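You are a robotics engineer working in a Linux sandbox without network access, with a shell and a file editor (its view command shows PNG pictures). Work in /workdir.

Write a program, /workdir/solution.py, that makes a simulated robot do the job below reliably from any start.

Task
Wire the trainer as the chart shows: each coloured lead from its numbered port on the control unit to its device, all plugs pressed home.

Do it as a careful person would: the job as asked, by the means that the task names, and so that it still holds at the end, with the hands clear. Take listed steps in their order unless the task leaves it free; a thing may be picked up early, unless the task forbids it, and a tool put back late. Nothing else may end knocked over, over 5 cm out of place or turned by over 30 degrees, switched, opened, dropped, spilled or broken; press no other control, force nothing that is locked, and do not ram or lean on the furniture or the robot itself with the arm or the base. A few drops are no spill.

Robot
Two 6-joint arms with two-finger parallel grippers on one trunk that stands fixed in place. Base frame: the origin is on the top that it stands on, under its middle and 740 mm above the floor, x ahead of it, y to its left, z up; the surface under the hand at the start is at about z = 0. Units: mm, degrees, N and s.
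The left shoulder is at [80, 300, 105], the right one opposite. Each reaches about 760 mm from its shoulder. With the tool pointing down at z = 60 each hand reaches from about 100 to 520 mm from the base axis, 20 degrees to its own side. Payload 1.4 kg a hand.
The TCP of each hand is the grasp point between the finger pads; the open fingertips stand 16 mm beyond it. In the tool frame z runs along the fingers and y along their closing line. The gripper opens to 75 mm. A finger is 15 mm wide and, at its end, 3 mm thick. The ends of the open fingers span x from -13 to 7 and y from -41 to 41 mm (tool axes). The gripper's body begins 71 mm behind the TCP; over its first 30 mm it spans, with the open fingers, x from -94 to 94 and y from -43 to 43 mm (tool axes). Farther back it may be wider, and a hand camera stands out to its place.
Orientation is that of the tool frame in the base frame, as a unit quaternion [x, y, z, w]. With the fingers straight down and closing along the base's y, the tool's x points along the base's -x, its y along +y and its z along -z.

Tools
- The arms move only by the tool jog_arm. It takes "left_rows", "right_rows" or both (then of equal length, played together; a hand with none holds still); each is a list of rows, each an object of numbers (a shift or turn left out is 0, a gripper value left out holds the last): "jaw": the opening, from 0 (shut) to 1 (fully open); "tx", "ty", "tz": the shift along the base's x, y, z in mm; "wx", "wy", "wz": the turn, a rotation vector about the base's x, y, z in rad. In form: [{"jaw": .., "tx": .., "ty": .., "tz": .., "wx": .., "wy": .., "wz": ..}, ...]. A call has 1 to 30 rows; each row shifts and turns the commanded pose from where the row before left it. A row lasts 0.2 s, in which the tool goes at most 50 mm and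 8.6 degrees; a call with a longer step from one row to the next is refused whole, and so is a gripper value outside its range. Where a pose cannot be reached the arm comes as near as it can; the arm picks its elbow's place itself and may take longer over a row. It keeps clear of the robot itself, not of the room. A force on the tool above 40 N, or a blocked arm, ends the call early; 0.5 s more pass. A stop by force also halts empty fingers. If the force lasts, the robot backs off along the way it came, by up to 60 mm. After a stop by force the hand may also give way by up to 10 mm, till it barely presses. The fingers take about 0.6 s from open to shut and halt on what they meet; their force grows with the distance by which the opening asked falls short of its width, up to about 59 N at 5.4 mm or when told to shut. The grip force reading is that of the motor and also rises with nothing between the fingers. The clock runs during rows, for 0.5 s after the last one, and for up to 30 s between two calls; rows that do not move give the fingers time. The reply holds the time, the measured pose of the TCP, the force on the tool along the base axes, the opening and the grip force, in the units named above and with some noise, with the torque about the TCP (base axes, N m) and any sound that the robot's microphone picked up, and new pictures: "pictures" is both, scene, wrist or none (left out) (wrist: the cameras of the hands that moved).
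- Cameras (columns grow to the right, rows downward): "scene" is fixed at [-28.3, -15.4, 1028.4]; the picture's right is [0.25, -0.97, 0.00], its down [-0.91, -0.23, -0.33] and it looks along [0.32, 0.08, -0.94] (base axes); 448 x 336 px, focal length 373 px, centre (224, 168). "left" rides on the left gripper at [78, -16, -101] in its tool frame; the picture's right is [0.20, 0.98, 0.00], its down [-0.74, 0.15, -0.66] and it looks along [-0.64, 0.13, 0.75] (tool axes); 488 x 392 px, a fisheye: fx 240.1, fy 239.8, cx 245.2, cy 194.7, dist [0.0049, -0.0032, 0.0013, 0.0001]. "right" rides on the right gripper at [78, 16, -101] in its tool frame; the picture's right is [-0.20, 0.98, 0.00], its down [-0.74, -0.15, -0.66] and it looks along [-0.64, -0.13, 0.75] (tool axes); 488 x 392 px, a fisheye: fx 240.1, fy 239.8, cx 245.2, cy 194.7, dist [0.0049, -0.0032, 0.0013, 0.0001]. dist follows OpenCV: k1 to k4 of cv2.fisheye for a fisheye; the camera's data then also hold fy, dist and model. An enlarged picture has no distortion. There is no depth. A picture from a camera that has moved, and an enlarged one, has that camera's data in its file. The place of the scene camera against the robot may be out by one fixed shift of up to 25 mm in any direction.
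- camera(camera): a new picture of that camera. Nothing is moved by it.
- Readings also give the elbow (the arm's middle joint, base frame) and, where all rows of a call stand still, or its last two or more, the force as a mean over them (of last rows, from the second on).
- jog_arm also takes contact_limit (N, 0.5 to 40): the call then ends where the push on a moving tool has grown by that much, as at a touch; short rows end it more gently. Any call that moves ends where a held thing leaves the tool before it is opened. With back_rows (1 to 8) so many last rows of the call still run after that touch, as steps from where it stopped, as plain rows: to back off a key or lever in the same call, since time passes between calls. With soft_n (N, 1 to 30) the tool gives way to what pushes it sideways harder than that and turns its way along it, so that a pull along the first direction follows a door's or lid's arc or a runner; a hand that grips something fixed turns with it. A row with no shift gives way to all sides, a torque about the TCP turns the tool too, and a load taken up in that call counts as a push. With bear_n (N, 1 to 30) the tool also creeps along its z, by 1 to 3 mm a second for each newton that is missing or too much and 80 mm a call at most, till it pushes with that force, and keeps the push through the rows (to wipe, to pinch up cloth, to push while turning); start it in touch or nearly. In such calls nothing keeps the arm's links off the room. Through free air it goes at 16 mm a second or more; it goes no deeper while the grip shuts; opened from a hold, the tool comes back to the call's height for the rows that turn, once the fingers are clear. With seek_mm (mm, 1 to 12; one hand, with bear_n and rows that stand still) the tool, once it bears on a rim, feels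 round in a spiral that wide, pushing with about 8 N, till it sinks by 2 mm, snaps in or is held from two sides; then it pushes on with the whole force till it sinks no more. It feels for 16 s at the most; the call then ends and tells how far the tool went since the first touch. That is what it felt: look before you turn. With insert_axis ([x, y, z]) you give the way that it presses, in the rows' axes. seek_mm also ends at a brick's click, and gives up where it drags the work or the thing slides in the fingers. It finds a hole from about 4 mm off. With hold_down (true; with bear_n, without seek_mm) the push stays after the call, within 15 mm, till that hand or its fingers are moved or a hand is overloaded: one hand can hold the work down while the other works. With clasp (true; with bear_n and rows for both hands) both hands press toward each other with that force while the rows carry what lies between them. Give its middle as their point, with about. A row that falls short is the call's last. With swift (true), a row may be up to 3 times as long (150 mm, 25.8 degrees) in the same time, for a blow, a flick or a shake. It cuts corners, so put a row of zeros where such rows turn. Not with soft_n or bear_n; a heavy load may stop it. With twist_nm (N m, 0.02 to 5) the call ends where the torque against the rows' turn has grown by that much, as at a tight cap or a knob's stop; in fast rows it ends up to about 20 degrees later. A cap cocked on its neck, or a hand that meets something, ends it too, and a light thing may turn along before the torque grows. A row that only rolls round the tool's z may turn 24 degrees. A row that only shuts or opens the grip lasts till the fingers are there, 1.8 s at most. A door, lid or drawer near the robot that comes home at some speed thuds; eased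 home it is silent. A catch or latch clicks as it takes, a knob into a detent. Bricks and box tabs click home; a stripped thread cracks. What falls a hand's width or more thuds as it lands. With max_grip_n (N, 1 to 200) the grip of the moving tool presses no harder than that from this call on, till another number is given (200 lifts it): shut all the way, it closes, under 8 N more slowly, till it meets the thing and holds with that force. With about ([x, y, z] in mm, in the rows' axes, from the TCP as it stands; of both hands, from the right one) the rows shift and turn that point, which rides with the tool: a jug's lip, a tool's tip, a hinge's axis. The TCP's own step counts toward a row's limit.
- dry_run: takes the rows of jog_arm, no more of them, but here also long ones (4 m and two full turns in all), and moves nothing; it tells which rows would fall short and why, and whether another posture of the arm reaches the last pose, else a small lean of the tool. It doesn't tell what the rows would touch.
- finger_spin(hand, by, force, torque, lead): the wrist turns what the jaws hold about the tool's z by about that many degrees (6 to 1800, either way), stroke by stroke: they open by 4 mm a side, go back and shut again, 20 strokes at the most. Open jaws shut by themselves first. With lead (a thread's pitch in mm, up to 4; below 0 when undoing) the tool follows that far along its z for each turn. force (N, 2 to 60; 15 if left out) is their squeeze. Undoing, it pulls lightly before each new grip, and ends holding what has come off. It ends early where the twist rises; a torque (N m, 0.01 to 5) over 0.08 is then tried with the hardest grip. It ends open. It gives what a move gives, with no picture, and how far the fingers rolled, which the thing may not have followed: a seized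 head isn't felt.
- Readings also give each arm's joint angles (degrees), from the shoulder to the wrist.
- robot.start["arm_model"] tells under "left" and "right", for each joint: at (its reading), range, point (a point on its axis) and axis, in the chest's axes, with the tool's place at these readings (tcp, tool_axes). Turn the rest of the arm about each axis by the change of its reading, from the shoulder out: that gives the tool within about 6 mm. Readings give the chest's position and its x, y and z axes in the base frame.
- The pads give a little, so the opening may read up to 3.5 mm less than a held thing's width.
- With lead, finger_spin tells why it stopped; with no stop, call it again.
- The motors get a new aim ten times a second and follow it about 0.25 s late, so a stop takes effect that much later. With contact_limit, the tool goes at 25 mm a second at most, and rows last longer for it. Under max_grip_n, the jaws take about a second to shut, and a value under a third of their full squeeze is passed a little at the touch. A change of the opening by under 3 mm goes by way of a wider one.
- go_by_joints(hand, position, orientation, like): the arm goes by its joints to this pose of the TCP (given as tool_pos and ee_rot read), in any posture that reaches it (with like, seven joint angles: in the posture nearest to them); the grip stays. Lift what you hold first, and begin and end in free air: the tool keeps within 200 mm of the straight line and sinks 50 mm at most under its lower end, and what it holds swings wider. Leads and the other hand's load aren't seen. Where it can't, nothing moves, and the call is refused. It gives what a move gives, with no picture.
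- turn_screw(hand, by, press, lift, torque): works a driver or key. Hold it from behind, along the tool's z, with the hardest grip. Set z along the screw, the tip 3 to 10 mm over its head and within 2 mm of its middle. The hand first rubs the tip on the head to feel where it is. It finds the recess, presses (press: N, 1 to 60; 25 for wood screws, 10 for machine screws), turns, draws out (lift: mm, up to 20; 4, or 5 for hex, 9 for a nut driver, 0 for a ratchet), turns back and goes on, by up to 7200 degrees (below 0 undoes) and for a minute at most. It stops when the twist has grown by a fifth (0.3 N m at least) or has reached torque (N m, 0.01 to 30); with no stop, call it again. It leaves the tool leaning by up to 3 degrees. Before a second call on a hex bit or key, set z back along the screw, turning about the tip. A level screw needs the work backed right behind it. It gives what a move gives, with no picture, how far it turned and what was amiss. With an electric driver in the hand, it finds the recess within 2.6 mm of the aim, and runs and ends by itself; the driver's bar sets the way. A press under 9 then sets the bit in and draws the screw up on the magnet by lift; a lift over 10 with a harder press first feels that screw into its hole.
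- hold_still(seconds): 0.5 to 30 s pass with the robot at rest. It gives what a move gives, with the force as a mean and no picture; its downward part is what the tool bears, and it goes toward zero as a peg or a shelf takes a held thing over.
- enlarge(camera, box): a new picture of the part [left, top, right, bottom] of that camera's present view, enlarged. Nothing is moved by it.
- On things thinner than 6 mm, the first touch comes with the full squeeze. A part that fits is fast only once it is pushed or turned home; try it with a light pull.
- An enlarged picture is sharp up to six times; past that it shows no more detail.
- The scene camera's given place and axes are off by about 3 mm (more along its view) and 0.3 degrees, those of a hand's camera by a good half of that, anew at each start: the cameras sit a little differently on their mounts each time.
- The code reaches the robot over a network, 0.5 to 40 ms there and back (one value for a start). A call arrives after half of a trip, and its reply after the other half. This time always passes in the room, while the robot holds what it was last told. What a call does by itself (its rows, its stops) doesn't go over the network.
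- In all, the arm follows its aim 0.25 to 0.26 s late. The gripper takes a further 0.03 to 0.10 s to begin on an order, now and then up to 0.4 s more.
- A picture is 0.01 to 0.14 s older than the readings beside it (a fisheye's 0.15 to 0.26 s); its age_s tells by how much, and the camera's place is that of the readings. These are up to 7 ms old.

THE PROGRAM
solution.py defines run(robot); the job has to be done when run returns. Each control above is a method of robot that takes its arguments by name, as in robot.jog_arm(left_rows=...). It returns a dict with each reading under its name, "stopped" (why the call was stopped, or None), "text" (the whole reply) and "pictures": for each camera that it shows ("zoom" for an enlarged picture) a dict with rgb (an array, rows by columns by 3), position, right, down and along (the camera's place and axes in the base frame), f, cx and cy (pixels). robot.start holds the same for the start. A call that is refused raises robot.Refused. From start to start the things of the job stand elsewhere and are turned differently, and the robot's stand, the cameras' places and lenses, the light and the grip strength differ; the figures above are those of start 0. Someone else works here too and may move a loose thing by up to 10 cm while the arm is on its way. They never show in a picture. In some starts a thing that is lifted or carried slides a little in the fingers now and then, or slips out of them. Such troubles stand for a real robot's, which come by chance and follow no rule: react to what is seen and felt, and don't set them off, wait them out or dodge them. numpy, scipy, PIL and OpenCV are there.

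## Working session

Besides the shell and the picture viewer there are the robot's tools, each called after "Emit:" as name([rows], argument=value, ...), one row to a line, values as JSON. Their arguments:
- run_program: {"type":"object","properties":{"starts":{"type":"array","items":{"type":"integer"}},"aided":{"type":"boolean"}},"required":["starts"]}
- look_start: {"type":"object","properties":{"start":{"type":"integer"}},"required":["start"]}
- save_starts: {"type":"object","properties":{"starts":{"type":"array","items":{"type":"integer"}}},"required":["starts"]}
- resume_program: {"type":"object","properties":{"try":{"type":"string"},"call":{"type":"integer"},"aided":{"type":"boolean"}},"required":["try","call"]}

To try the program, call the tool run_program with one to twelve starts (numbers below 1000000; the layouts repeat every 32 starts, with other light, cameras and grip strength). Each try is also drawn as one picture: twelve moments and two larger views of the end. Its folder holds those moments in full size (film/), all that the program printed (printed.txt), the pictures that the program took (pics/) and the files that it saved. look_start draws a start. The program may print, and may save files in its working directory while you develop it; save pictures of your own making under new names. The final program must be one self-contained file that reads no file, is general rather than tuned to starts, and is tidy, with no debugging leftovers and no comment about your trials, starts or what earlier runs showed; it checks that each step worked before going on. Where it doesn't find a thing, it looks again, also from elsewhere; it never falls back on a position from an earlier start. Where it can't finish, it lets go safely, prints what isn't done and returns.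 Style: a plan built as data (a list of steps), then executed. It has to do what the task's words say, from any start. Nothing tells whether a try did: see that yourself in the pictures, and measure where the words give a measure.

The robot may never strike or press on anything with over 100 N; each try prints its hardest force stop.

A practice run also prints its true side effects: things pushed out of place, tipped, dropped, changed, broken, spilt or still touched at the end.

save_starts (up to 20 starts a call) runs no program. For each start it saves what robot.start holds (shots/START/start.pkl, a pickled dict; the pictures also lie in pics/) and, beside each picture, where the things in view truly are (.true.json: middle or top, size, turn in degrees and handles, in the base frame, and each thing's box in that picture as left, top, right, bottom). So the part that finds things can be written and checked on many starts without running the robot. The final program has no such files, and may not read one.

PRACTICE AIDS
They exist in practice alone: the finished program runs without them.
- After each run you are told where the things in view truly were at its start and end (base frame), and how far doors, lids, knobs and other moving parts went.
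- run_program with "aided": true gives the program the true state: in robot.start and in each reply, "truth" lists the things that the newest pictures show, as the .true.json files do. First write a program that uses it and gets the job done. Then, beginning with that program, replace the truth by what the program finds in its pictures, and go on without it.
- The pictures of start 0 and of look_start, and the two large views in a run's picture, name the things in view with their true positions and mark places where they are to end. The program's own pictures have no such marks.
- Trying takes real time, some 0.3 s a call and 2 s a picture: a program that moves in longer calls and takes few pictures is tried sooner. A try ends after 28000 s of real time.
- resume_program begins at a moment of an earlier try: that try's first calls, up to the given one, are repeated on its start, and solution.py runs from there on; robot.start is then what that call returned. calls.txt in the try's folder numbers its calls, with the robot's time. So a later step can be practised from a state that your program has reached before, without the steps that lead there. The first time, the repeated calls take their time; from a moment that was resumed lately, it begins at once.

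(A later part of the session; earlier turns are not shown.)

Emit:
run_program(starts=[32,33,36,37,41,48,51,54,55,56,57,59])

```text
start 32: the program ran to its end; ended at 1540 s after 1216 calls; force stops 0; side effects: none; picture: runs/041_start32/film.png
truly, at the start (base frame, mm): red patch lead middle [268.0, 76.0, 5.0]; red plug middle [379.0, 145.0, 8.0], turned -76.0 degrees; red plug middle [385.0, 65.0, 8.0], turned -76.0 degrees; yellow patch lead middle [293.0, -268.0, 3.0]; yellow plug middle [386.0, -184.0, 8.0], turned -67.0 degrees; yellow plug middle [417.0, -258.0, 8.0], turned -66.0 degrees; blue patch lead middle [253.0, 217.0, 3.0]; blue plug middle [365.0, 271.0, 8.0], turned -83.0 degrees; blue plug middle [376.0, 192.0, 8.0], turned -83.0 degrees; green patch lead middle [265.0, -31.0, 4.0]; green plug middle [384.0, -62.0, 8.0], turned -123.0 degrees; green plug middle [343.0, -131.0, 8.0], turned -126.0 degrees; yellow block middle [405.0, -465.0, 13.0], turned -69.0 degrees; red block middle [305.0, -475.0, 13.0], turned -99.0 degrees; upper arm link middle [392.0, -627.0, 162.0], turned to 0.0 degrees (shut 0.0, open 90.0); arm turret middle [392.0, -627.0, 61.0], turned to -0.0 degrees (shut -30.0, open 90.0)
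truly, at the end (base frame, mm): red patch lead middle [329.0, -10.0, 14.0]; red plug middle [430.0, 114.0, 34.0], turned -90.0 degrees; red plug middle [430.0, -130.0, 34.0], turned -90.0 degrees; yellow patch lead middle [332.0, 195.0, 15.0]; yellow plug middle [430.0, 325.0, 34.0], turned -90.0 degrees; yellow plug middle [430.0, 68.0, 34.0], turned -90.0 degrees; blue patch lead middle [332.0, -104.0, 16.0]; blue plug middle [430.0, 22.0, 34.0], turned -90.0 degrees; blue plug middle [430.0, -235.0, 34.0], turned -90.0 degrees; green patch lead middle [329.0, 96.0, 14.0]; green plug middle [430.0, 220.0, 34.0], turned -90.0 degrees; green plug middle [430.0, -24.0, 34.0], turned -90.0 degrees; red block middle [305.0, -475.0, 13.0], turned -99.0 degrees; upper arm link middle [392.0, -627.0, 162.0], turned to 0.0 degrees (shut 0.0, open 90.0); yellow block middle [405.0, -465.0, 13.0], turned -69.0 degrees; arm turret middle [392.0, -627.0, 61.0], turned to -0.0 degrees (shut -30.0, open 90.0)
truly, parts that move: upper arm link turns from 0 (shut) to 90 (open) degrees: 0 at the start, 0 to 0 on the way, 0 at the end; arm turret turns from -30 (shut) to 90 (open) degrees: -0 at the start, -0 to -0 on the way, -0 at the end; forearm link turns from 0 (shut) to 90 (open) degrees: -0 at the start, -0 to -0 on the way, -0 at the end; suction wrist turns from 0 (shut) to 120 (open) degrees: 0 at the start, 0 to 0 on the way, 0 at the end
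Trying anew: the plug cannot be made out in the fingers.
All leads are wired as the chart shows.
steps 23 pics 640

start 33: the program ran to its end; ended at 1212 s after 1085 calls; force stops 0; side effects: none; picture: runs/041_start33/film.png
truly, at the start (base frame, mm): red patch lead middle [211.0, -62.0, 4.0]; red plug middle [306.0, 13.0, 8.0], turned -72.0 degrees; red plug middle [339.0, -56.0, 8.0], turned -69.0 degrees; yellow patch lead middle [231.0, -283.0, 3.0]; yellow plug middle [356.0, -278.0, 8.0], turned -107.0 degrees; yellow plug middle [333.0, -355.0, 8.0], turned -107.0 degrees; blue patch lead middle [224.0, 198.0, 3.0]; blue plug middle [337.0, 250.0, 8.0], turned -84.0 degrees; blue plug middle [345.0, 171.0, 8.0], turned -84.0 degrees; green patch lead middle [285.0, -47.0, 4.0]; green plug middle [410.0, -45.0, 8.0], turned -108.0 degrees; green plug middle [385.0, -121.0, 8.0], turned -109.0 degrees; yellow block middle [405.0, -565.0, 13.0], turned -69.0 degrees; red block middle [305.0, -575.0, 13.0], turned -99.0 degrees; wiring chart middle [634.0, -44.0, 188.0], turned -90.0 degrees; upper arm link middle [392.0, -727.0, 162.0], turned to 0.0 degrees (shut 0.0, open 90.0)
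truly, at the end (base frame, mm): red patch lead middle [329.0, -109.0, 15.0]; red plug middle [430.0, 14.0, 34.0], turned -90.0 degrees; red plug middle [430.0, -230.0, 34.0], turned -90.0 degrees; yellow patch lead middle [332.0, 95.0, 16.0]; yellow plug middle [430.0, 225.0, 34.0], turned -90.0 degrees; yellow plug middle [430.0, -32.0, 34.0], turned -90.0 degrees; blue patch lead middle [331.0, -204.0, 16.0]; blue plug middle [430.0, -78.0, 34.0], turned -90.0 degrees; blue plug middle [430.0, -335.0, 34.0], turned -90.0 degrees; green patch lead middle [343.0, -4.0, 29.0]; green plug middle [430.0, 120.0, 34.0], turned 91.0 degrees; green plug middle [430.0, -124.0, 34.0], turned 90.0 degrees; red block middle [305.0, -575.0, 13.0], turned -99.0 degrees; yellow block middle [405.0, -565.0, 13.0], turned -69.0 degrees; forearm link middle [393.0, -728.0, 267.0], turned to -0.0 degrees (shut 0.0, open 90.0); upper arm link middle [392.0, -727.0, 162.0], turned to 0.0 degrees (shut 0.0, open 90.0)
truly, parts that move: upper arm link turns from 0 (shut) to 90 (open) degrees: 0 at the start, 0 to 0 on the way, 0 at the end; arm turret turns from -30 (shut) to 90 (open) degrees: -0 at the start, -0 to -0 on the way, -0 at the end; forearm link turns from 0 (shut) to 90 (open) degrees: -0 at the start, -0 to -0 on the way, -0 at the end
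Trying anew: the pin does not find socket 4.
All leads are wired as the chart shows.
steps 19 pics 574

start 36: the program ran to its end; ended at 1456 s after 1100 calls; force stops 0; side effects: none; picture: runs/041_start36/film.png
truly, at the start (base frame, mm): red patch lead middle [287.0, 88.0, 3.0]; red plug middle [401.0, 139.0, 8.0], turned -84.0 degrees; red plug middle [409.0, 59.0, 8.0], turned -84.0 degrees; yellow patch lead middle [265.0, -207.0, 4.0]; yellow plug middle [382.0, -248.0, 8.0], turned -128.0 degrees; yellow plug middle [333.0, -311.0, 8.0], turned -128.0 degrees; blue patch lead middle [182.0, 138.0, 4.0]; blue plug middle [302.0, 170.0, 8.0], turned -93.0 degrees; blue plug middle [299.0, 92.0, 8.0], turned -96.0 degrees; green patch lead middle [216.0, -133.0, 4.0]; green plug middle [304.0, -45.0, 8.0], turned -64.0 degrees; green plug middle [339.0, -116.0, 8.0], turned -64.0 degrees; yellow block middle [405.0, -515.0, 13.0], turned -69.0 degrees; red block middle [305.0, -525.0, 13.0], turned -99.0 degrees; wiring chart middle [632.0, -5.0, 188.0], turned -90.0 degrees; upper arm link middle [392.0, -677.0, 162.0], turned to 0.0 degrees (shut 0.0, open 90.0)
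truly, at the end (base frame, mm): red patch lead middle [328.0, -57.0, 16.0]; red plug middle [430.0, 64.0, 34.0], turned -90.0 degrees; red plug middle [430.0, -180.0, 34.0], turned -90.0 degrees; yellow patch lead middle [333.0, 142.0, 20.0]; yellow plug middle [430.0, 275.0, 34.0], turned -90.0 degrees; yellow plug middle [430.0, 18.0, 34.0], turned -90.0 degrees; blue patch lead middle [331.0, -154.0, 15.0]; blue plug middle [430.0, -28.0, 34.0], turned -90.0 degrees; blue plug middle [430.0, -285.0, 34.0], turned -90.0 degrees; green patch lead middle [329.0, 46.0, 14.0]; green plug middle [430.0, 170.0, 34.0], turned -90.0 degrees; green plug middle [430.0, -74.0, 34.0], turned -90.0 degrees; red block middle [305.0, -525.0, 13.0], turned -99.0 degrees; forearm link middle [393.0, -678.0, 267.0], turned to -0.0 degrees (shut 0.0, open 90.0); yellow block middle [405.0, -515.0, 13.0], turned -69.0 degrees; suction wrist middle [391.0, -675.0, 338.0], turned to 0.0 degrees (shut 0.0, open 120.0)
truly, parts that move: upper arm link turns from 0 (shut) to 90 (open) degrees: 0 at the start, 0 to 0 on the way, 0 at the end; arm turret turns from -30 (shut) to 90 (open) degrees: -0 at the start, -0 to -0 on the way, -0 at the end; forearm link turns from 0 (shut) to 90 (open) degrees: -0 at the start, -0 to -0 on the way, -0 at the end; suction wrist turns from 0 (shut) to 120 (open) degrees: 0 at the start, 0 to 0 on the way, 0 at the end
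All leads are wired as the chart shows.
steps 22 pics 569

start 37: the program did not end by itself; ended at 138 s after 123 calls; force stops 0; side effects: none; picture: runs/041_start37/film.png
truly, at the start (base frame, mm): red patch lead middle [268.0, 11.0, 3.0]; red plug middle [392.0, 27.0, 8.0], turned -100.0 degrees; red plug middle [376.0, -51.0, 8.0], turned -103.0 degrees; yellow patch lead middle [274.0, -290.0, 4.0]; yellow plug middle [388.0, -334.0, 8.0], turned -127.0 degrees; yellow plug middle [338.0, -397.0, 8.0], turned -131.0 degrees; blue patch lead middle [225.0, 94.0, 4.0]; blue plug middle [347.0, 153.0, 8.0], turned -73.0 degrees; blue plug middle [336.0, 68.0, 8.0], turned -76.0 degrees; green patch lead middle [306.0, -223.0, 4.0]; green plug middle [404.0, -149.0, 8.0], turned -71.0 degrees; green plug middle [433.0, -224.0, 8.0], turned -73.0 degrees; wiring chart middle [680.0, -82.0, 188.0], turned -88.0 degrees; yellow block middle [455.0, -615.0, 13.0], turned -69.0 degrees; red block middle [355.0, -625.0, 13.0], turned -99.0 degrees
truly, at the end (base frame, mm): red patch lead middle [268.0, 11.0, 3.0]; red plug middle [392.0, 27.0, 8.0], turned -100.0 degrees; red plug middle [376.0, -51.0, 8.0], turned -103.0 degrees; yellow patch lead middle [252.0, -280.0, 4.0]; yellow plug middle [389.0, -225.0, 8.0], turned -89.0 degrees; yellow plug middle [333.0, -393.0, 8.0], turned -118.0 degrees; blue patch lead middle [225.0, 94.0, 4.0]; blue plug middle [347.0, 153.0, 8.0], turned -73.0 degrees; blue plug middle [336.0, 68.0, 8.0], turned -76.0 degrees; green patch lead middle [303.0, -273.0, 3.0]; green plug middle [404.0, -150.0, 8.0], turned -64.0 degrees; green plug middle [415.0, -384.0, 8.0], turned -111.0 degrees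; red block middle [355.0, -625.0, 13.0], turned -99.0 degrees; yellow block middle [455.0, -615.0, 13.0], turned -69.0 degrees
truly, parts that move: forearm link turns from 0 (shut) to 90 (open) degrees: -0 at the start, -0 to -0 on the way, -0 at the end; upper arm link turns from 0 (shut) to 90 (open) degrees: 0 at the start, 0 to 0 on the way, 0 at the end; arm turret turns from -30 (shut) to 90 (open) degrees: -0 at the start, -0 to -0 on the way, -0 at the end

start 41: the program ran to its end; ended at 1061 s after 1000 calls; force stops 0; side effects: none; picture: runs/041_start41/film.png
truly, at the start (base frame, mm): red patch lead middle [249.0, 110.0, 3.0]; red plug middle [361.0, 165.0, 8.0], turned -82.0 degrees; red plug middle [372.0, 85.0, 8.0], turned -82.0 degrees; yellow patch lead middle [152.0, 4.0, 3.0]; yellow plug middle [276.0, -1.0, 8.0], turned -111.0 degrees; yellow plug middle [247.0, -75.0, 8.0], turned -111.0 degrees; blue patch lead middle [209.0, 376.0, 3.0]; blue plug middle [333.0, 363.0, 8.0], turned -115.0 degrees; blue plug middle [300.0, 290.0, 8.0], turned -115.0 degrees; green patch lead middle [270.0, -44.0, 9.0]; green plug middle [383.0, -1.0, 8.0], turned -87.0 degrees; green plug middle [388.0, -80.0, 8.0], turned -86.0 degrees; yellow block middle [405.0, -415.0, 13.0], turned -69.0 degrees; red block middle [305.0, -425.0, 13.0], turned -99.0 degrees; wiring chart middle [628.0, 129.0, 188.0], turned -91.0 degrees; upper arm link middle [392.0, -577.0, 162.0], turned to 0.0 degrees (shut 0.0, open 90.0)
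truly, at the end (base frame, mm): red patch lead middle [329.0, 44.0, 14.0]; red plug middle [430.0, 164.0, 34.0], turned -90.0 degrees; red plug middle [430.0, -80.0, 34.0], turned -90.0 degrees; yellow patch lead middle [332.0, 246.0, 15.0]; yellow plug middle [430.0, 375.0, 34.0], turned -90.0 degrees; yellow plug middle [430.0, 118.0, 34.0], turned -91.0 degrees; blue patch lead middle [331.0, -55.0, 15.0]; blue plug middle [430.0, 72.0, 34.0], turned -90.0 degrees; blue plug middle [430.0, -185.0, 34.0], turned -91.0 degrees; green patch lead middle [328.0, 146.0, 18.0]; green plug middle [430.0, 270.0, 34.0], turned -90.0 degrees; green plug middle [430.0, 26.0, 34.0], turned -90.0 degrees; forearm link middle [393.0, -578.0, 267.0], turned to -0.0 degrees (shut 0.0, open 90.0); upper arm link middle [392.0, -577.0, 162.0], turned to 0.0 degrees (shut 0.0, open 90.0); red block middle [305.0, -425.0, 13.0], turned -99.0 degrees; arm turret middle [392.0, -577.0, 61.0], turned to -0.0 degrees (shut -30.0, open 90.0)
truly, parts that move: upper arm link turns from 0 (shut) to 90 (open) degrees: 0 at the start, 0 to 0 on the way, 0 at the end; arm turret turns from -30 (shut) to 90 (open) degrees: -0 at the start, -0 to -0 on the way, -0 at the end; forearm link turns from 0 (shut) to 90 (open) degrees: -0 at the start, -0 to -0 on the way, -0 at the end; suction wrist turns from 0 (shut) to 120 (open) degrees: 0 at the start, 0 to 0 on the way, 0 at the end
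All leads are wired as the chart shows.
steps 19 pics 525

start 48: the program ran to its end; ended at 1130 s after 1024 calls; force stops 0; side effects: none; picture: runs/041_start48/film.png
truly, at the start (base frame, mm): red patch lead middle [285.0, 39.0, 3.0]; red plug middle [368.0, 132.0, 8.0], turned -60.0 degrees; red plug middle [407.0, 62.0, 8.0], turned -60.0 degrees; yellow patch lead middle [164.0, -156.0, 3.0]; yellow plug middle [283.0, -191.0, 8.0], turned -125.0 degrees; yellow plug middle [237.0, -256.0, 8.0], turned -125.0 degrees; blue patch lead middle [156.0, 118.0, 3.0]; blue plug middle [264.0, 181.0, 8.0], turned -78.0 degrees; blue plug middle [280.0, 102.0, 8.0], turned -78.0 degrees; green patch lead middle [269.0, -86.0, 3.0]; green plug middle [385.0, -40.0, 8.0], turned -87.0 degrees; green plug middle [389.0, -120.0, 8.0], turned -87.0 degrees; yellow block middle [405.0, -515.0, 13.0], turned -69.0 degrees; red block middle [305.0, -525.0, 13.0], turned -99.0 degrees; wiring chart middle [624.0, -49.0, 188.0], turned -89.0 degrees; upper arm link middle [392.0, -677.0, 162.0], turned to 0.0 degrees (shut 0.0, open 90.0)
truly, at the end (base frame, mm): red patch lead middle [329.0, -56.0, 14.0]; red plug middle [430.0, 64.0, 34.0], turned -90.0 degrees; red plug middle [430.0, -180.0, 34.0], turned -90.0 degrees; yellow patch lead middle [332.0, 145.0, 16.0]; yellow plug middle [430.0, 275.0, 34.0], turned -90.0 degrees; yellow plug middle [430.0, 18.0, 34.0], turned -90.0 degrees; blue patch lead middle [331.0, -154.0, 16.0]; blue plug middle [430.0, -28.0, 34.0], turned -90.0 degrees; blue plug middle [430.0, -285.0, 33.0], turned -90.0 degrees; green patch lead middle [328.0, 47.0, 15.0]; green plug middle [430.0, 170.0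, 34.0], turned -90.0 degrees; green plug middle [430.0, -74.0, 34.0], turned -90.0 degrees; red block middle [305.0, -525.0, 13.0], turned -99.0 degrees; yellow block middle [405.0, -515.0, 13.0], turned -69.0 degrees; forearm link middle [393.0, -678.0, 267.0], turned to -0.0 degrees (shut 0.0, open 90.0); upper arm link middle [392.0, -677.0, 162.0], turned to 0.0 degrees (shut 0.0, open 90.0)
truly, parts that move: upper arm link turns from 0 (shut) to 90 (open) degrees: 0 at the start, 0 to 0 on the way, 0 at the end; arm turret turns from -30 (shut) to 90 (open) degrees: -0 at the start, -0 to -0 on the way, -0 at the end; forearm link turns from 0 (shut) to 90 (open) degrees: -0 at the start, -0 to -0 on the way, -0 at the end
All leads are wired as the chart shows.
steps 19 pics 537

start 51: the program ran to its end; ended at 1070 s after 994 calls; force stops 0; side effects: none; picture: runs/041_start51/film.png
truly, at the start (base frame, mm): red patch lead middle [273.0, 78.0, 4.0]; red plug middle [397.0, 75.0, 8.0], turned -110.0 degrees; red plug middle [371.0, 0.0, 8.0], turned -113.0 degrees; yellow patch lead middle [285.0, -342.0, 3.0]; yellow plug middle [398.0, -290.0, 8.0], turned -84.0 degrees; yellow plug middle [406.0, -370.0, 8.0], turned -84.0 degrees; blue patch lead middle [205.0, 129.0, 3.0]; blue plug middle [285.0, 225.0, 8.0], turned -59.0 degrees; blue plug middle [326.0, 156.0, 8.0], turned -59.0 degrees; green patch lead middle [235.0, -93.0, 3.0]; green plug middle [356.0, -64.0, 8.0], turned -95.0 degrees; green plug middle [349.0, -144.0, 8.0], turned -95.0 degrees; yellow block middle [405.0, -565.0, 13.0], turned -69.0 degrees; red block middle [305.0, -575.0, 13.0], turned -99.0 degrees; wiring chart middle [632.0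, -55.0, 188.0], turned -90.0 degrees; upper arm link middle [392.0, -727.0, 162.0], turned to 0.0 degrees (shut 0.0, open 90.0)
truly, at the end (base frame, mm): red patch lead middle [329.0, -106.0, 14.0]; red plug middle [430.0, 14.0, 34.0], turned -90.0 degrees; red plug middle [430.0, -230.0, 34.0], turned -90.0 degrees; yellow patch lead middle [332.0, 93.0, 16.0]; yellow plug middle [430.0, 225.0, 34.0], turned -90.0 degrees; yellow plug middle [430.0, -32.0, 34.0], turned -90.0 degrees; blue patch lead middle [331.0, -204.0, 16.0]; blue plug middle [430.0, -78.0, 34.0], turned -90.0 degrees; blue plug middle [430.0, -335.0, 34.0], turned -90.0 degrees; green patch lead middle [329.0, -4.0, 15.0]; green plug middle [430.0, 120.0, 34.0], turned -89.0 degrees; green plug middle [430.0, -124.0, 34.0], turned -90.0 degrees; red block middle [305.0, -575.0, 13.0], turned -99.0 degrees; yellow block middle [405.0, -565.0, 13.0], turned -69.0 degrees; forearm link middle [393.0, -728.0, 267.0], turned to -0.0 degrees (shut 0.0, open 90.0); upper arm link middle [392.0, -727.0, 162.0], turned to 0.0 degrees (shut 0.0, open 90.0)
truly, parts that move: upper arm link turns from 0 (shut) to 90 (open) degrees: 0 at the start, 0 to 0 on the way, 0 at the end; forearm link turns from 0 (shut) to 90 (open) degrees: -0 at the start, -0 to -0 on the way, -0 at the end; arm turret turns from -30 (shut) to 90 (open) degrees: -0 at the start, -0 to -0 on the way, -0 at the end
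All leads are wired as the chart shows.
steps 19 pics 526

start 54: the program ran to its end; ended at 1394 s after 1081 calls; force stops 0; side effects: none; picture: runs/041_start54/film.png
truly, at the start (base frame, mm): red patch lead middle [216.0, 223.0, 3.0]; red plug middle [340.0, 210.0, 8.0], turned -115.0 degrees; red plug middle [307.0, 137.0, 8.0], turned -115.0 degrees; yellow patch lead middle [168.0, -62.0, 4.0]; yellow plug middle [276.0, 1.0, 8.0], turned -78.0 degrees; yellow plug middle [291.0, -78.0, 8.0], turned -78.0 degrees; blue patch lead middle [280.0, 358.0, 3.0]; blue plug middle [371.0, 442.0, 8.0], turned -66.0 degrees; blue plug middle [404.0, 369.0, 8.0], turned -66.0 degrees; green patch lead middle [297.0, -74.0, 3.0]; green plug middle [415.0, -34.0, 8.0], turned -90.0 degrees; green plug middle [415.0, -114.0, 8.0], turned -90.0 degrees; yellow block middle [405.0, -415.0, 13.0], turned -69.0 degrees; red block middle [305.0, -425.0, 13.0], turned -99.0 degrees; upper arm link middle [392.0, -577.0, 162.0], turned to 0.0 degrees (shut 0.0, open 90.0); arm turret middle [392.0, -577.0, 61.0], turned to -0.0 degrees (shut -30.0, open 90.0)
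truly, at the end (base frame, mm): red patch lead middle [328.0, 44.0, 16.0]; red plug middle [430.0, 164.0, 34.0], turned -90.0 degrees; red plug middle [430.0, -80.0, 34.0], turned -90.0 degrees; yellow patch lead middle [332.0, 245.0, 16.0]; yellow plug middle [430.0, 375.0, 34.0], turned -90.0 degrees; yellow plug middle [430.0, 118.0, 34.0], turned -90.0 degrees; blue patch lead middle [331.0, -54.0, 15.0]; blue plug middle [430.0, 72.0, 34.0], turned -90.0 degrees; blue plug middle [430.0, -185.0, 34.0], turned -90.0 degrees; green patch lead middle [329.0, 146.0, 14.0]; green plug middle [430.0, 270.0, 34.0], turned -90.0 degrees; green plug middle [430.0, 26.0, 34.0], turned -90.0 degrees; forearm link middle [393.0, -578.0, 267.0], turned to -0.0 degrees (shut 0.0, open 90.0); upper arm link middle [392.0, -577.0, 162.0], turned to 0.0 degrees (shut 0.0, open 90.0); red block middle [305.0, -425.0, 13.0], turned -99.0 degrees; arm turret middle [392.0, -577.0, 61.0], turned to -0.0 degrees (shut -30.0, open 90.0)
truly, parts that move: upper arm link turns from 0 (shut) to 90 (open) degrees: 0 at the start, 0 to 0 on the way, 0 at the end; arm turret turns from -30 (shut) to 90 (open) degrees: -0 at the start, -0 to -0 on the way, -0 at the end; forearm link turns from 0 (shut) to 90 (open) degrees: -0 at the start, -0 to -0 on the way, -0 at the end; suction wrist turns from 0 (shut) to 120 (open) degrees: 0 at the start, 0 to 0 on the way, 0 at the end
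All leads are wired as the chart shows.
steps 21 pics 564

start 55: the program ran to its end; ended at 1302 s after 1007 calls; force stops 0; side effects: none; picture: runs/041_start55/film.png
truly, at the start (base frame, mm): red patch lead middle [195.0, -83.0, 3.0]; red plug middle [314.0, -53.0, 8.0], turned -93.0 degrees; red plug middle [311.0, -133.0, 8.0], turned -98.0 degrees; yellow patch lead middle [204.0, -187.0, 3.0]; yellow plug middle [322.0, -227.0, 8.0], turned -128.0 degrees; yellow plug middle [274.0, -290.0, 8.0], turned -127.0 degrees; blue patch lead middle [262.0, 238.0, 3.0]; blue plug middle [385.0, 254.0, 8.0], turned -102.0 degrees; blue plug middle [369.0, 175.0, 8.0], turned -102.0 degrees; green patch lead middle [278.0, -89.0, 9.0]; green plug middle [398.0, -86.0, 8.0], turned -106.0 degrees; green plug middle [377.0, -163.0, 8.0], turned -106.0 degrees; yellow block middle [405.0, -565.0, 13.0], turned -69.0 degrees; red block middle [305.0, -575.0, 13.0], turned -99.0 degrees; wiring chart middle [631.0, -36.0, 188.0], turned -88.0 degrees; upper arm link middle [392.0, -727.0, 162.0], turned to 0.0 degrees (shut 0.0, open 90.0)
truly, at the end (base frame, mm): red patch lead middle [329.0, -109.0, 15.0]; red plug middle [430.0, 14.0, 34.0], turned -90.0 degrees; red plug middle [430.0, -230.0, 34.0], turned -90.0 degrees; yellow patch lead middle [333.0, 89.0, 17.0]; yellow plug middle [430.0, 225.0, 34.0], turned -90.0 degrees; yellow plug middle [430.0, -32.0, 34.0], turned -90.0 degrees; blue patch lead middle [332.0, -204.0, 16.0]; blue plug middle [430.0, -78.0, 34.0], turned -90.0 degrees; blue plug middle [430.0, -335.0, 34.0], turned -90.0 degrees; green patch lead middle [353.0, 6.0, 27.0]; green plug middle [430.0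, 120.0, 34.0], turned 90.0 degrees; green plug middle [430.0, -124.0, 34.0], turned 89.0 degrees; red block middle [305.0, -575.0, 13.0], turned -99.0 degrees; yellow block middle [405.0, -565.0, 13.0], turned -69.0 degrees; forearm link middle [393.0, -728.0, 267.0], turned to -0.0 degrees (shut 0.0, open 90.0); upper arm link middle [392.0, -727.0, 162.0], turned to 0.0 degrees (shut 0.0, open 90.0)
truly, parts that move: upper arm link turns from 0 (shut) to 90 (open) degrees: 0 at the start, 0 to 0 on the way, 0 at the end; forearm link turns from 0 (shut) to 90 (open) degrees: -0 at the start, -0 to -0 on the way, -0 at the end; arm turret turns from -30 (shut) to 90 (open) degrees: -0 at the start, -0 to -0 on the way, -0 at the end; suction wrist turns from 0 (shut) to 120 (open) degrees: 0 at the start, 0 to 0 on the way, 0 at the end
All leads are wired as the chart shows.
steps 19 pics 531

start 56: the program ran to its end; ended at 1706 s after 1286 calls; force stops 0; side effects: none; picture: runs/041_start56/film.png
truly, at the start (base frame, mm): red patch lead middle [214.0, 133.0, 4.0]; red plug middle [336.0, 130.0, 8.0], turned -112.0 degrees; red plug middle [312.0, 54.0, 8.0], turned -110.0 degrees; yellow patch lead middle [268.0, -176.0, 3.0]; yellow plug middle [392.0, -177.0, 8.0], turned -109.0 degrees; yellow plug middle [366.0, -252.0, 8.0], turned -109.0 degrees; blue patch lead middle [264.0, 213.0, 4.0]; blue plug middle [348.0, 304.0, 8.0], turned -61.0 degrees; blue plug middle [387.0, 234.0, 8.0], turned -62.0 degrees; green patch lead middle [296.0, 105.0, 10.0]; green plug middle [411.0, 69.0, 8.0], turned -125.0 degrees; green plug middle [365.0, 3.0, 8.0], turned -125.0 degrees; yellow block middle [405.0, -515.0, 13.0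], turned -69.0 degrees; red block middle [305.0, -525.0, 13.0], turned -99.0 degrees; wiring chart middle [634.0, -16.0, 188.0], turned -88.0 degrees; upper arm link middle [392.0, -677.0, 162.0], turned to 0.0 degrees (shut 0.0, open 90.0)
truly, at the end (base frame, mm): red patch lead middle [329.0, -57.0, 15.0]; red plug middle [430.0, 64.0, 34.0], turned -90.0 degrees; red plug middle [430.0, -180.0, 34.0], turned -90.0 degrees; yellow patch lead middle [331.0, 148.0, 18.0]; yellow plug middle [430.0, 275.0, 34.0], turned -90.0 degrees; yellow plug middle [430.0, 18.0, 34.0], turned -14.0 degrees; blue patch lead middle [331.0, -155.0, 14.0]; blue plug middle [430.0, -28.0, 34.0], turned -90.0 degrees; blue plug middle [430.0, -285.0, 33.0], turned -90.0 degrees; green patch lead middle [328.0, 48.0, 18.0]; green plug middle [430.0, 170.0, 34.0], turned -90.0 degrees; green plug middle [430.0, -74.0, 34.0], turned -90.0 degrees; red block middle [305.0, -525.0, 13.0], turned -99.0 degrees; yellow block middle [405.0, -515.0, 13.0], turned -69.0 degrees; forearm link middle [393.0, -678.0, 267.0], turned to -0.0 degrees (shut 0.0, open 90.0); upper arm link middle [392.0, -677.0, 162.0], turned to 0.0 degrees (shut 0.0, open 90.0)
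truly, parts that move: upper arm link turns from 0 (shut) to 90 (open) degrees: 0 at the start, 0 to 0 on the way, 0 at the end; arm turret turns from -30 (shut) to 90 (open) degrees: -0 at the start, -0 to -0 on the way, -0 at the end; forearm link turns from 0 (shut) to 90 (open) degrees: -0 at the start, -0 to -0 on the way, -0 at the end
Trying anew: the right arm was stopped: out of reach.
Trying anew: the right arm was stopped: out of reach.
Trying anew: the right arm was stopped: out of reach.
All leads are wired as the chart shows.
steps 25 pics 661

start 57: the program ran to its end; ended at 1097 s after 860 calls; force stops 0; side effects: none; picture: runs/041_start57/film.png
truly, at the start (base frame, mm): red patch lead middle [260.0, 87.0, 5.0]; red plug middle [333.0, 187.0, 8.0], turned -55.0 degrees; red plug middle [380.0, 122.0, 8.0], turned -56.0 degrees; yellow patch lead middle [190.0, -190.0, 3.0]; yellow plug middle [314.0, -177.0, 8.0], turned -103.0 degrees; yellow plug middle [296.0, -255.0, 8.0], turned -103.0 degrees; blue patch lead middle [189.0, 296.0, 3.0]; blue plug middle [300.0, 354.0, 8.0], turned -81.0 degrees; blue plug middle [312.0, 275.0, 8.0], turned -81.0 degrees; green patch lead middle [264.0, 38.0, 3.0]; green plug middle [395.0, 31.0, 8.0], turned -110.0 degrees; green plug middle [352.0, -39.0, 8.0], turned -105.0 degrees; yellow block middle [405.0, -465.0, 13.0], turned -69.0 degrees; red block middle [305.0, -475.0, 13.0], turned -99.0 degrees; wiring chart middle [632.0, 50.0, 188.0], turned -89.0 degrees; upper arm link middle [392.0, -627.0, 162.0], turned to 0.0 degrees (shut 0.0, open 90.0)
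truly, at the end (base frame, mm): red patch lead middle [329.0, -6.0, 14.0]; red plug middle [430.0, 114.0, 34.0], turned -90.0 degrees; red plug middle [430.0, -130.0, 34.0], turned -90.0 degrees; yellow patch lead middle [332.0, 195.0, 16.0]; yellow plug middle [430.0, 325.0, 34.0], turned -90.0 degrees; yellow plug middle [430.0, 68.0, 34.0], turned -90.0 degrees; blue patch lead middle [331.0, -104.0, 15.0]; blue plug middle [430.0, 22.0, 34.0], turned -90.0 degrees; blue plug middle [430.0, -235.0, 34.0], turned -90.0 degrees; green patch lead middle [329.0, 100.0, 14.0]; green plug middle [430.0, 220.0, 34.0], turned -90.0 degrees; green plug middle [430.0, -24.0, 34.0], turned -90.0 degrees; red block middle [305.0, -475.0, 13.0], turned -99.0 degrees; upper arm link middle [392.0, -627.0, 162.0], turned to 0.0 degrees (shut 0.0, open 90.0); yellow block middle [405.0, -465.0, 13.0], turned -69.0 degrees; arm turret middle [392.0, -627.0, 61.0], turned to -0.0 degrees (shut -30.0, open 90.0)
truly, parts that move: upper arm link turns from 0 (shut) to 90 (open) degrees: 0 at the start, 0 to 0 on the way, 0 at the end; arm turret turns from -30 (shut) to 90 (open) degrees: -0 at the start, -0 to -0 on the way, -0 at the end; forearm link turns from 0 (shut) to 90 (open) degrees: -0 at the start, -0 to -0 on the way, -0 at the end; suction wrist turns from 0 (shut) to 120 (open) degrees: 0 at the start, 0 to 0 on the way, 0 at the end
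All leads are wired as the chart shows.
steps 16 pics 453

start 59: the program ran to its end; ended at 1245 s after 974 calls; force stops 0; side effects: none; picture: runs/041_start59/film.png
truly, at the start (base frame, mm): red patch lead middle [198.0, 74.0, 3.0]; red plug middle [318.0, 106.0, 8.0], turned -94.0 degrees; red plug middle [313.0, 26.0, 8.0], turned -94.0 degrees; yellow patch lead middle [177.0, -269.0, 3.0]; yellow plug middle [253.0, -170.0, 8.0], turned -56.0 degrees; yellow plug middle [297.0, -236.0, 8.0], turned -56.0 degrees; blue patch lead middle [226.0, 239.0, 3.0]; blue plug middle [345.0, 275.0, 8.0], turned -92.0 degrees; blue plug middle [343.0, 195.0, 8.0], turned -92.0 degrees; green patch lead middle [283.0, 38.0, 4.0]; green plug middle [402.0, 78.0, 8.0], turned -90.0 degrees; green plug middle [401.0, -2.0, 8.0], turned -90.0 degrees; yellow block middle [405.0, -515.0, 13.0], turned -69.0 degrees; red block middle [305.0, -525.0, 13.0], turned -99.0 degrees; wiring chart middle [632.0, -5.0, 188.0], turned -90.0 degrees; upper arm link middle [392.0, -677.0, 162.0], turned to 0.0 degrees (shut 0.0, open 90.0)
truly, at the end (base frame, mm): red patch lead middle [328.0, -57.0, 15.0]; red plug middle [430.0, 64.0, 34.0], turned -89.0 degrees; red plug middle [430.0, -180.0, 34.0], turned -90.0 degrees; yellow patch lead middle [332.0, 143.0, 17.0]; yellow plug middle [430.0, 275.0, 34.0], turned -90.0 degrees; yellow plug middle [430.0, 18.0, 34.0], turned -90.0 degrees; blue patch lead middle [331.0, -155.0, 16.0]; blue plug middle [430.0, -28.0, 34.0], turned -90.0 degrees; blue plug middle [429.0, -285.0, 33.0], turned -90.0 degrees; green patch lead middle [342.0, 49.0, 27.0]; green plug middle [430.0, 170.0, 34.0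], turned 90.0 degrees; green plug middle [430.0, -74.0, 34.0], turned 89.0 degrees; red block middle [305.0, -525.0, 13.0], turned -99.0 degrees; forearm link middle [393.0, -678.0, 267.0], turned to -0.0 degrees (shut 0.0, open 90.0); yellow block middle [405.0, -515.0, 13.0], turned -69.0 degrees; upper arm link middle [392.0, -677.0, 162.0], turned to 0.0 degrees (shut 0.0, open 90.0)
truly, parts that move: upper arm link turns from 0 (shut) to 90 (open) degrees: 0 at the start, 0 to 0 on the way, 0 at the end; arm turret turns from -30 (shut) to 90 (open) degrees: -0 at the start, -0 to -0 on the way, -0 at the end; forearm link turns from 0 (shut) to 90 (open) degrees: -0 at the start, -0 to -0 on the way, -0 at the end
All leads are wired as the chart shows.
steps 18 pics 520
```

```bash
cd /workdir; ls; ls runs/041_start37; tail -n 20 runs/041_start37/log.txt; echo ---; cat runs/041_start37/printed.txt | tail -n 20; echo ---; tail -n 8 runs/041_start37/calls.txt | cut -c1-250
```

```text
pics
runs
shots
solution.py
src
src_032
src_034
src_037
src_038
src_039
src_041
start0
tools
view
calls.txt
crossings.png
film
film.png
log.txt
pics
printed.txt
solution.py
states.pkl
steps.png
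STEP 1 R:gr(-80,-280,0) call 42 pic 32 t 37 real 102
    out 48 r green (-61.2,-118.8,6.9|17) -> (-62.0,-118.7,7.7|17) 0.96
    grasp 48 pic 36 (-74.2,-122.5,21.3|-163)
    jaws 53 0 13.9 (-76.5,-122.7,18.6|-163)
    held 58 tip [ -62.3 -118.3   38.9] ypr [17.6  0.1 -0.8] in hand [-6.3  0.1 17.6] -0.6 sh 0.85 w 13.9 F396/0.71
    jaws 68 28.0 27.8 (-96.4,-280.7,19.0|179)
    out 79 r red (-119.0,54.0,7.5|-20) -> (-117.3,55.3,6.0|-13) 0.97
    out 80 l red (-105.0,135.0,7.5|-10) -> (-103.8,134.1,7.0|-10) 0.97
    out 81 r green (-81.0,-278.0,7.5|-20) -> (-79.3,-279.2,6.5|-21) 0.92
    out 82 r green (-92.0,-46.0,7.5|30) -> (-89.8,-45.2,6.7|26) 0.90
  survey 89 rl(-103.8,134.1,7.0|-10) rr(-117.3,55.3,6.0|-13) yl(-105.4,-229.9,6.9|-37) yr(-155.5,-293.0,7.2|-41) gl(-89.8,-45.2,6.7|26) gr(-79.3,-279.2,6.5|-21) bl(-149.7,260.6,7.1|17) br(-160.6,175.6,6.4|14) | in 
  layers r<b:0 g<y:1
  cost 28.4
PLAN R:yl(-105,-120,0) R:yr(-130,-200,0) R:yl(-205,20,0) R:yr(-230,-60,0) R:gr(-130,-320,0) R:gl(-180,-240,0) R:br(-130,0,0) L:bl(-155,100,0) R:br(-155,-100,0) R:b3 R:bVA R:rr(-155,-40,0) R:r1 R:rMO R:yl(-130,100,0) R:y2 L:yBE R:gl(-80,-100,0) R:gr(-180,-240,0) R:gl(-180,40,0) R:g4 L:gCO
STEP 2 R:yl(-105,-120,0) call 89 pic 56 t 93 real 194
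    out 95 r yellow (-105.4,-229.9,6.9|-37) -> (-106.0,-229.5,7.5|-38) 0.98
    grasp 95 pic 60 (-116.2,-221.6,21.1|142)
    jaws 98 0 13.7 (-115.3,-220.6,21.7|142)
    held 103 tip [-106.3 -229.    36.8] ypr [-38.1   0.7   0.3] in hand [-2.   0.  19.1] 0.2 sh 0.93 w 13.7 F115/0.73
    jaws 113 28.0 27.6 (-117.9,-119.2,23.1|180)
---
---
116 133.7 s jog_arm
117 135.9 s jog_arm
118 136.6 s jog_arm
119 136.7 s enlarge
120 136.7 s enlarge
121 137.5 s jog_arm
122 137.6 s enlarge
123 137.7 s enlarge
```

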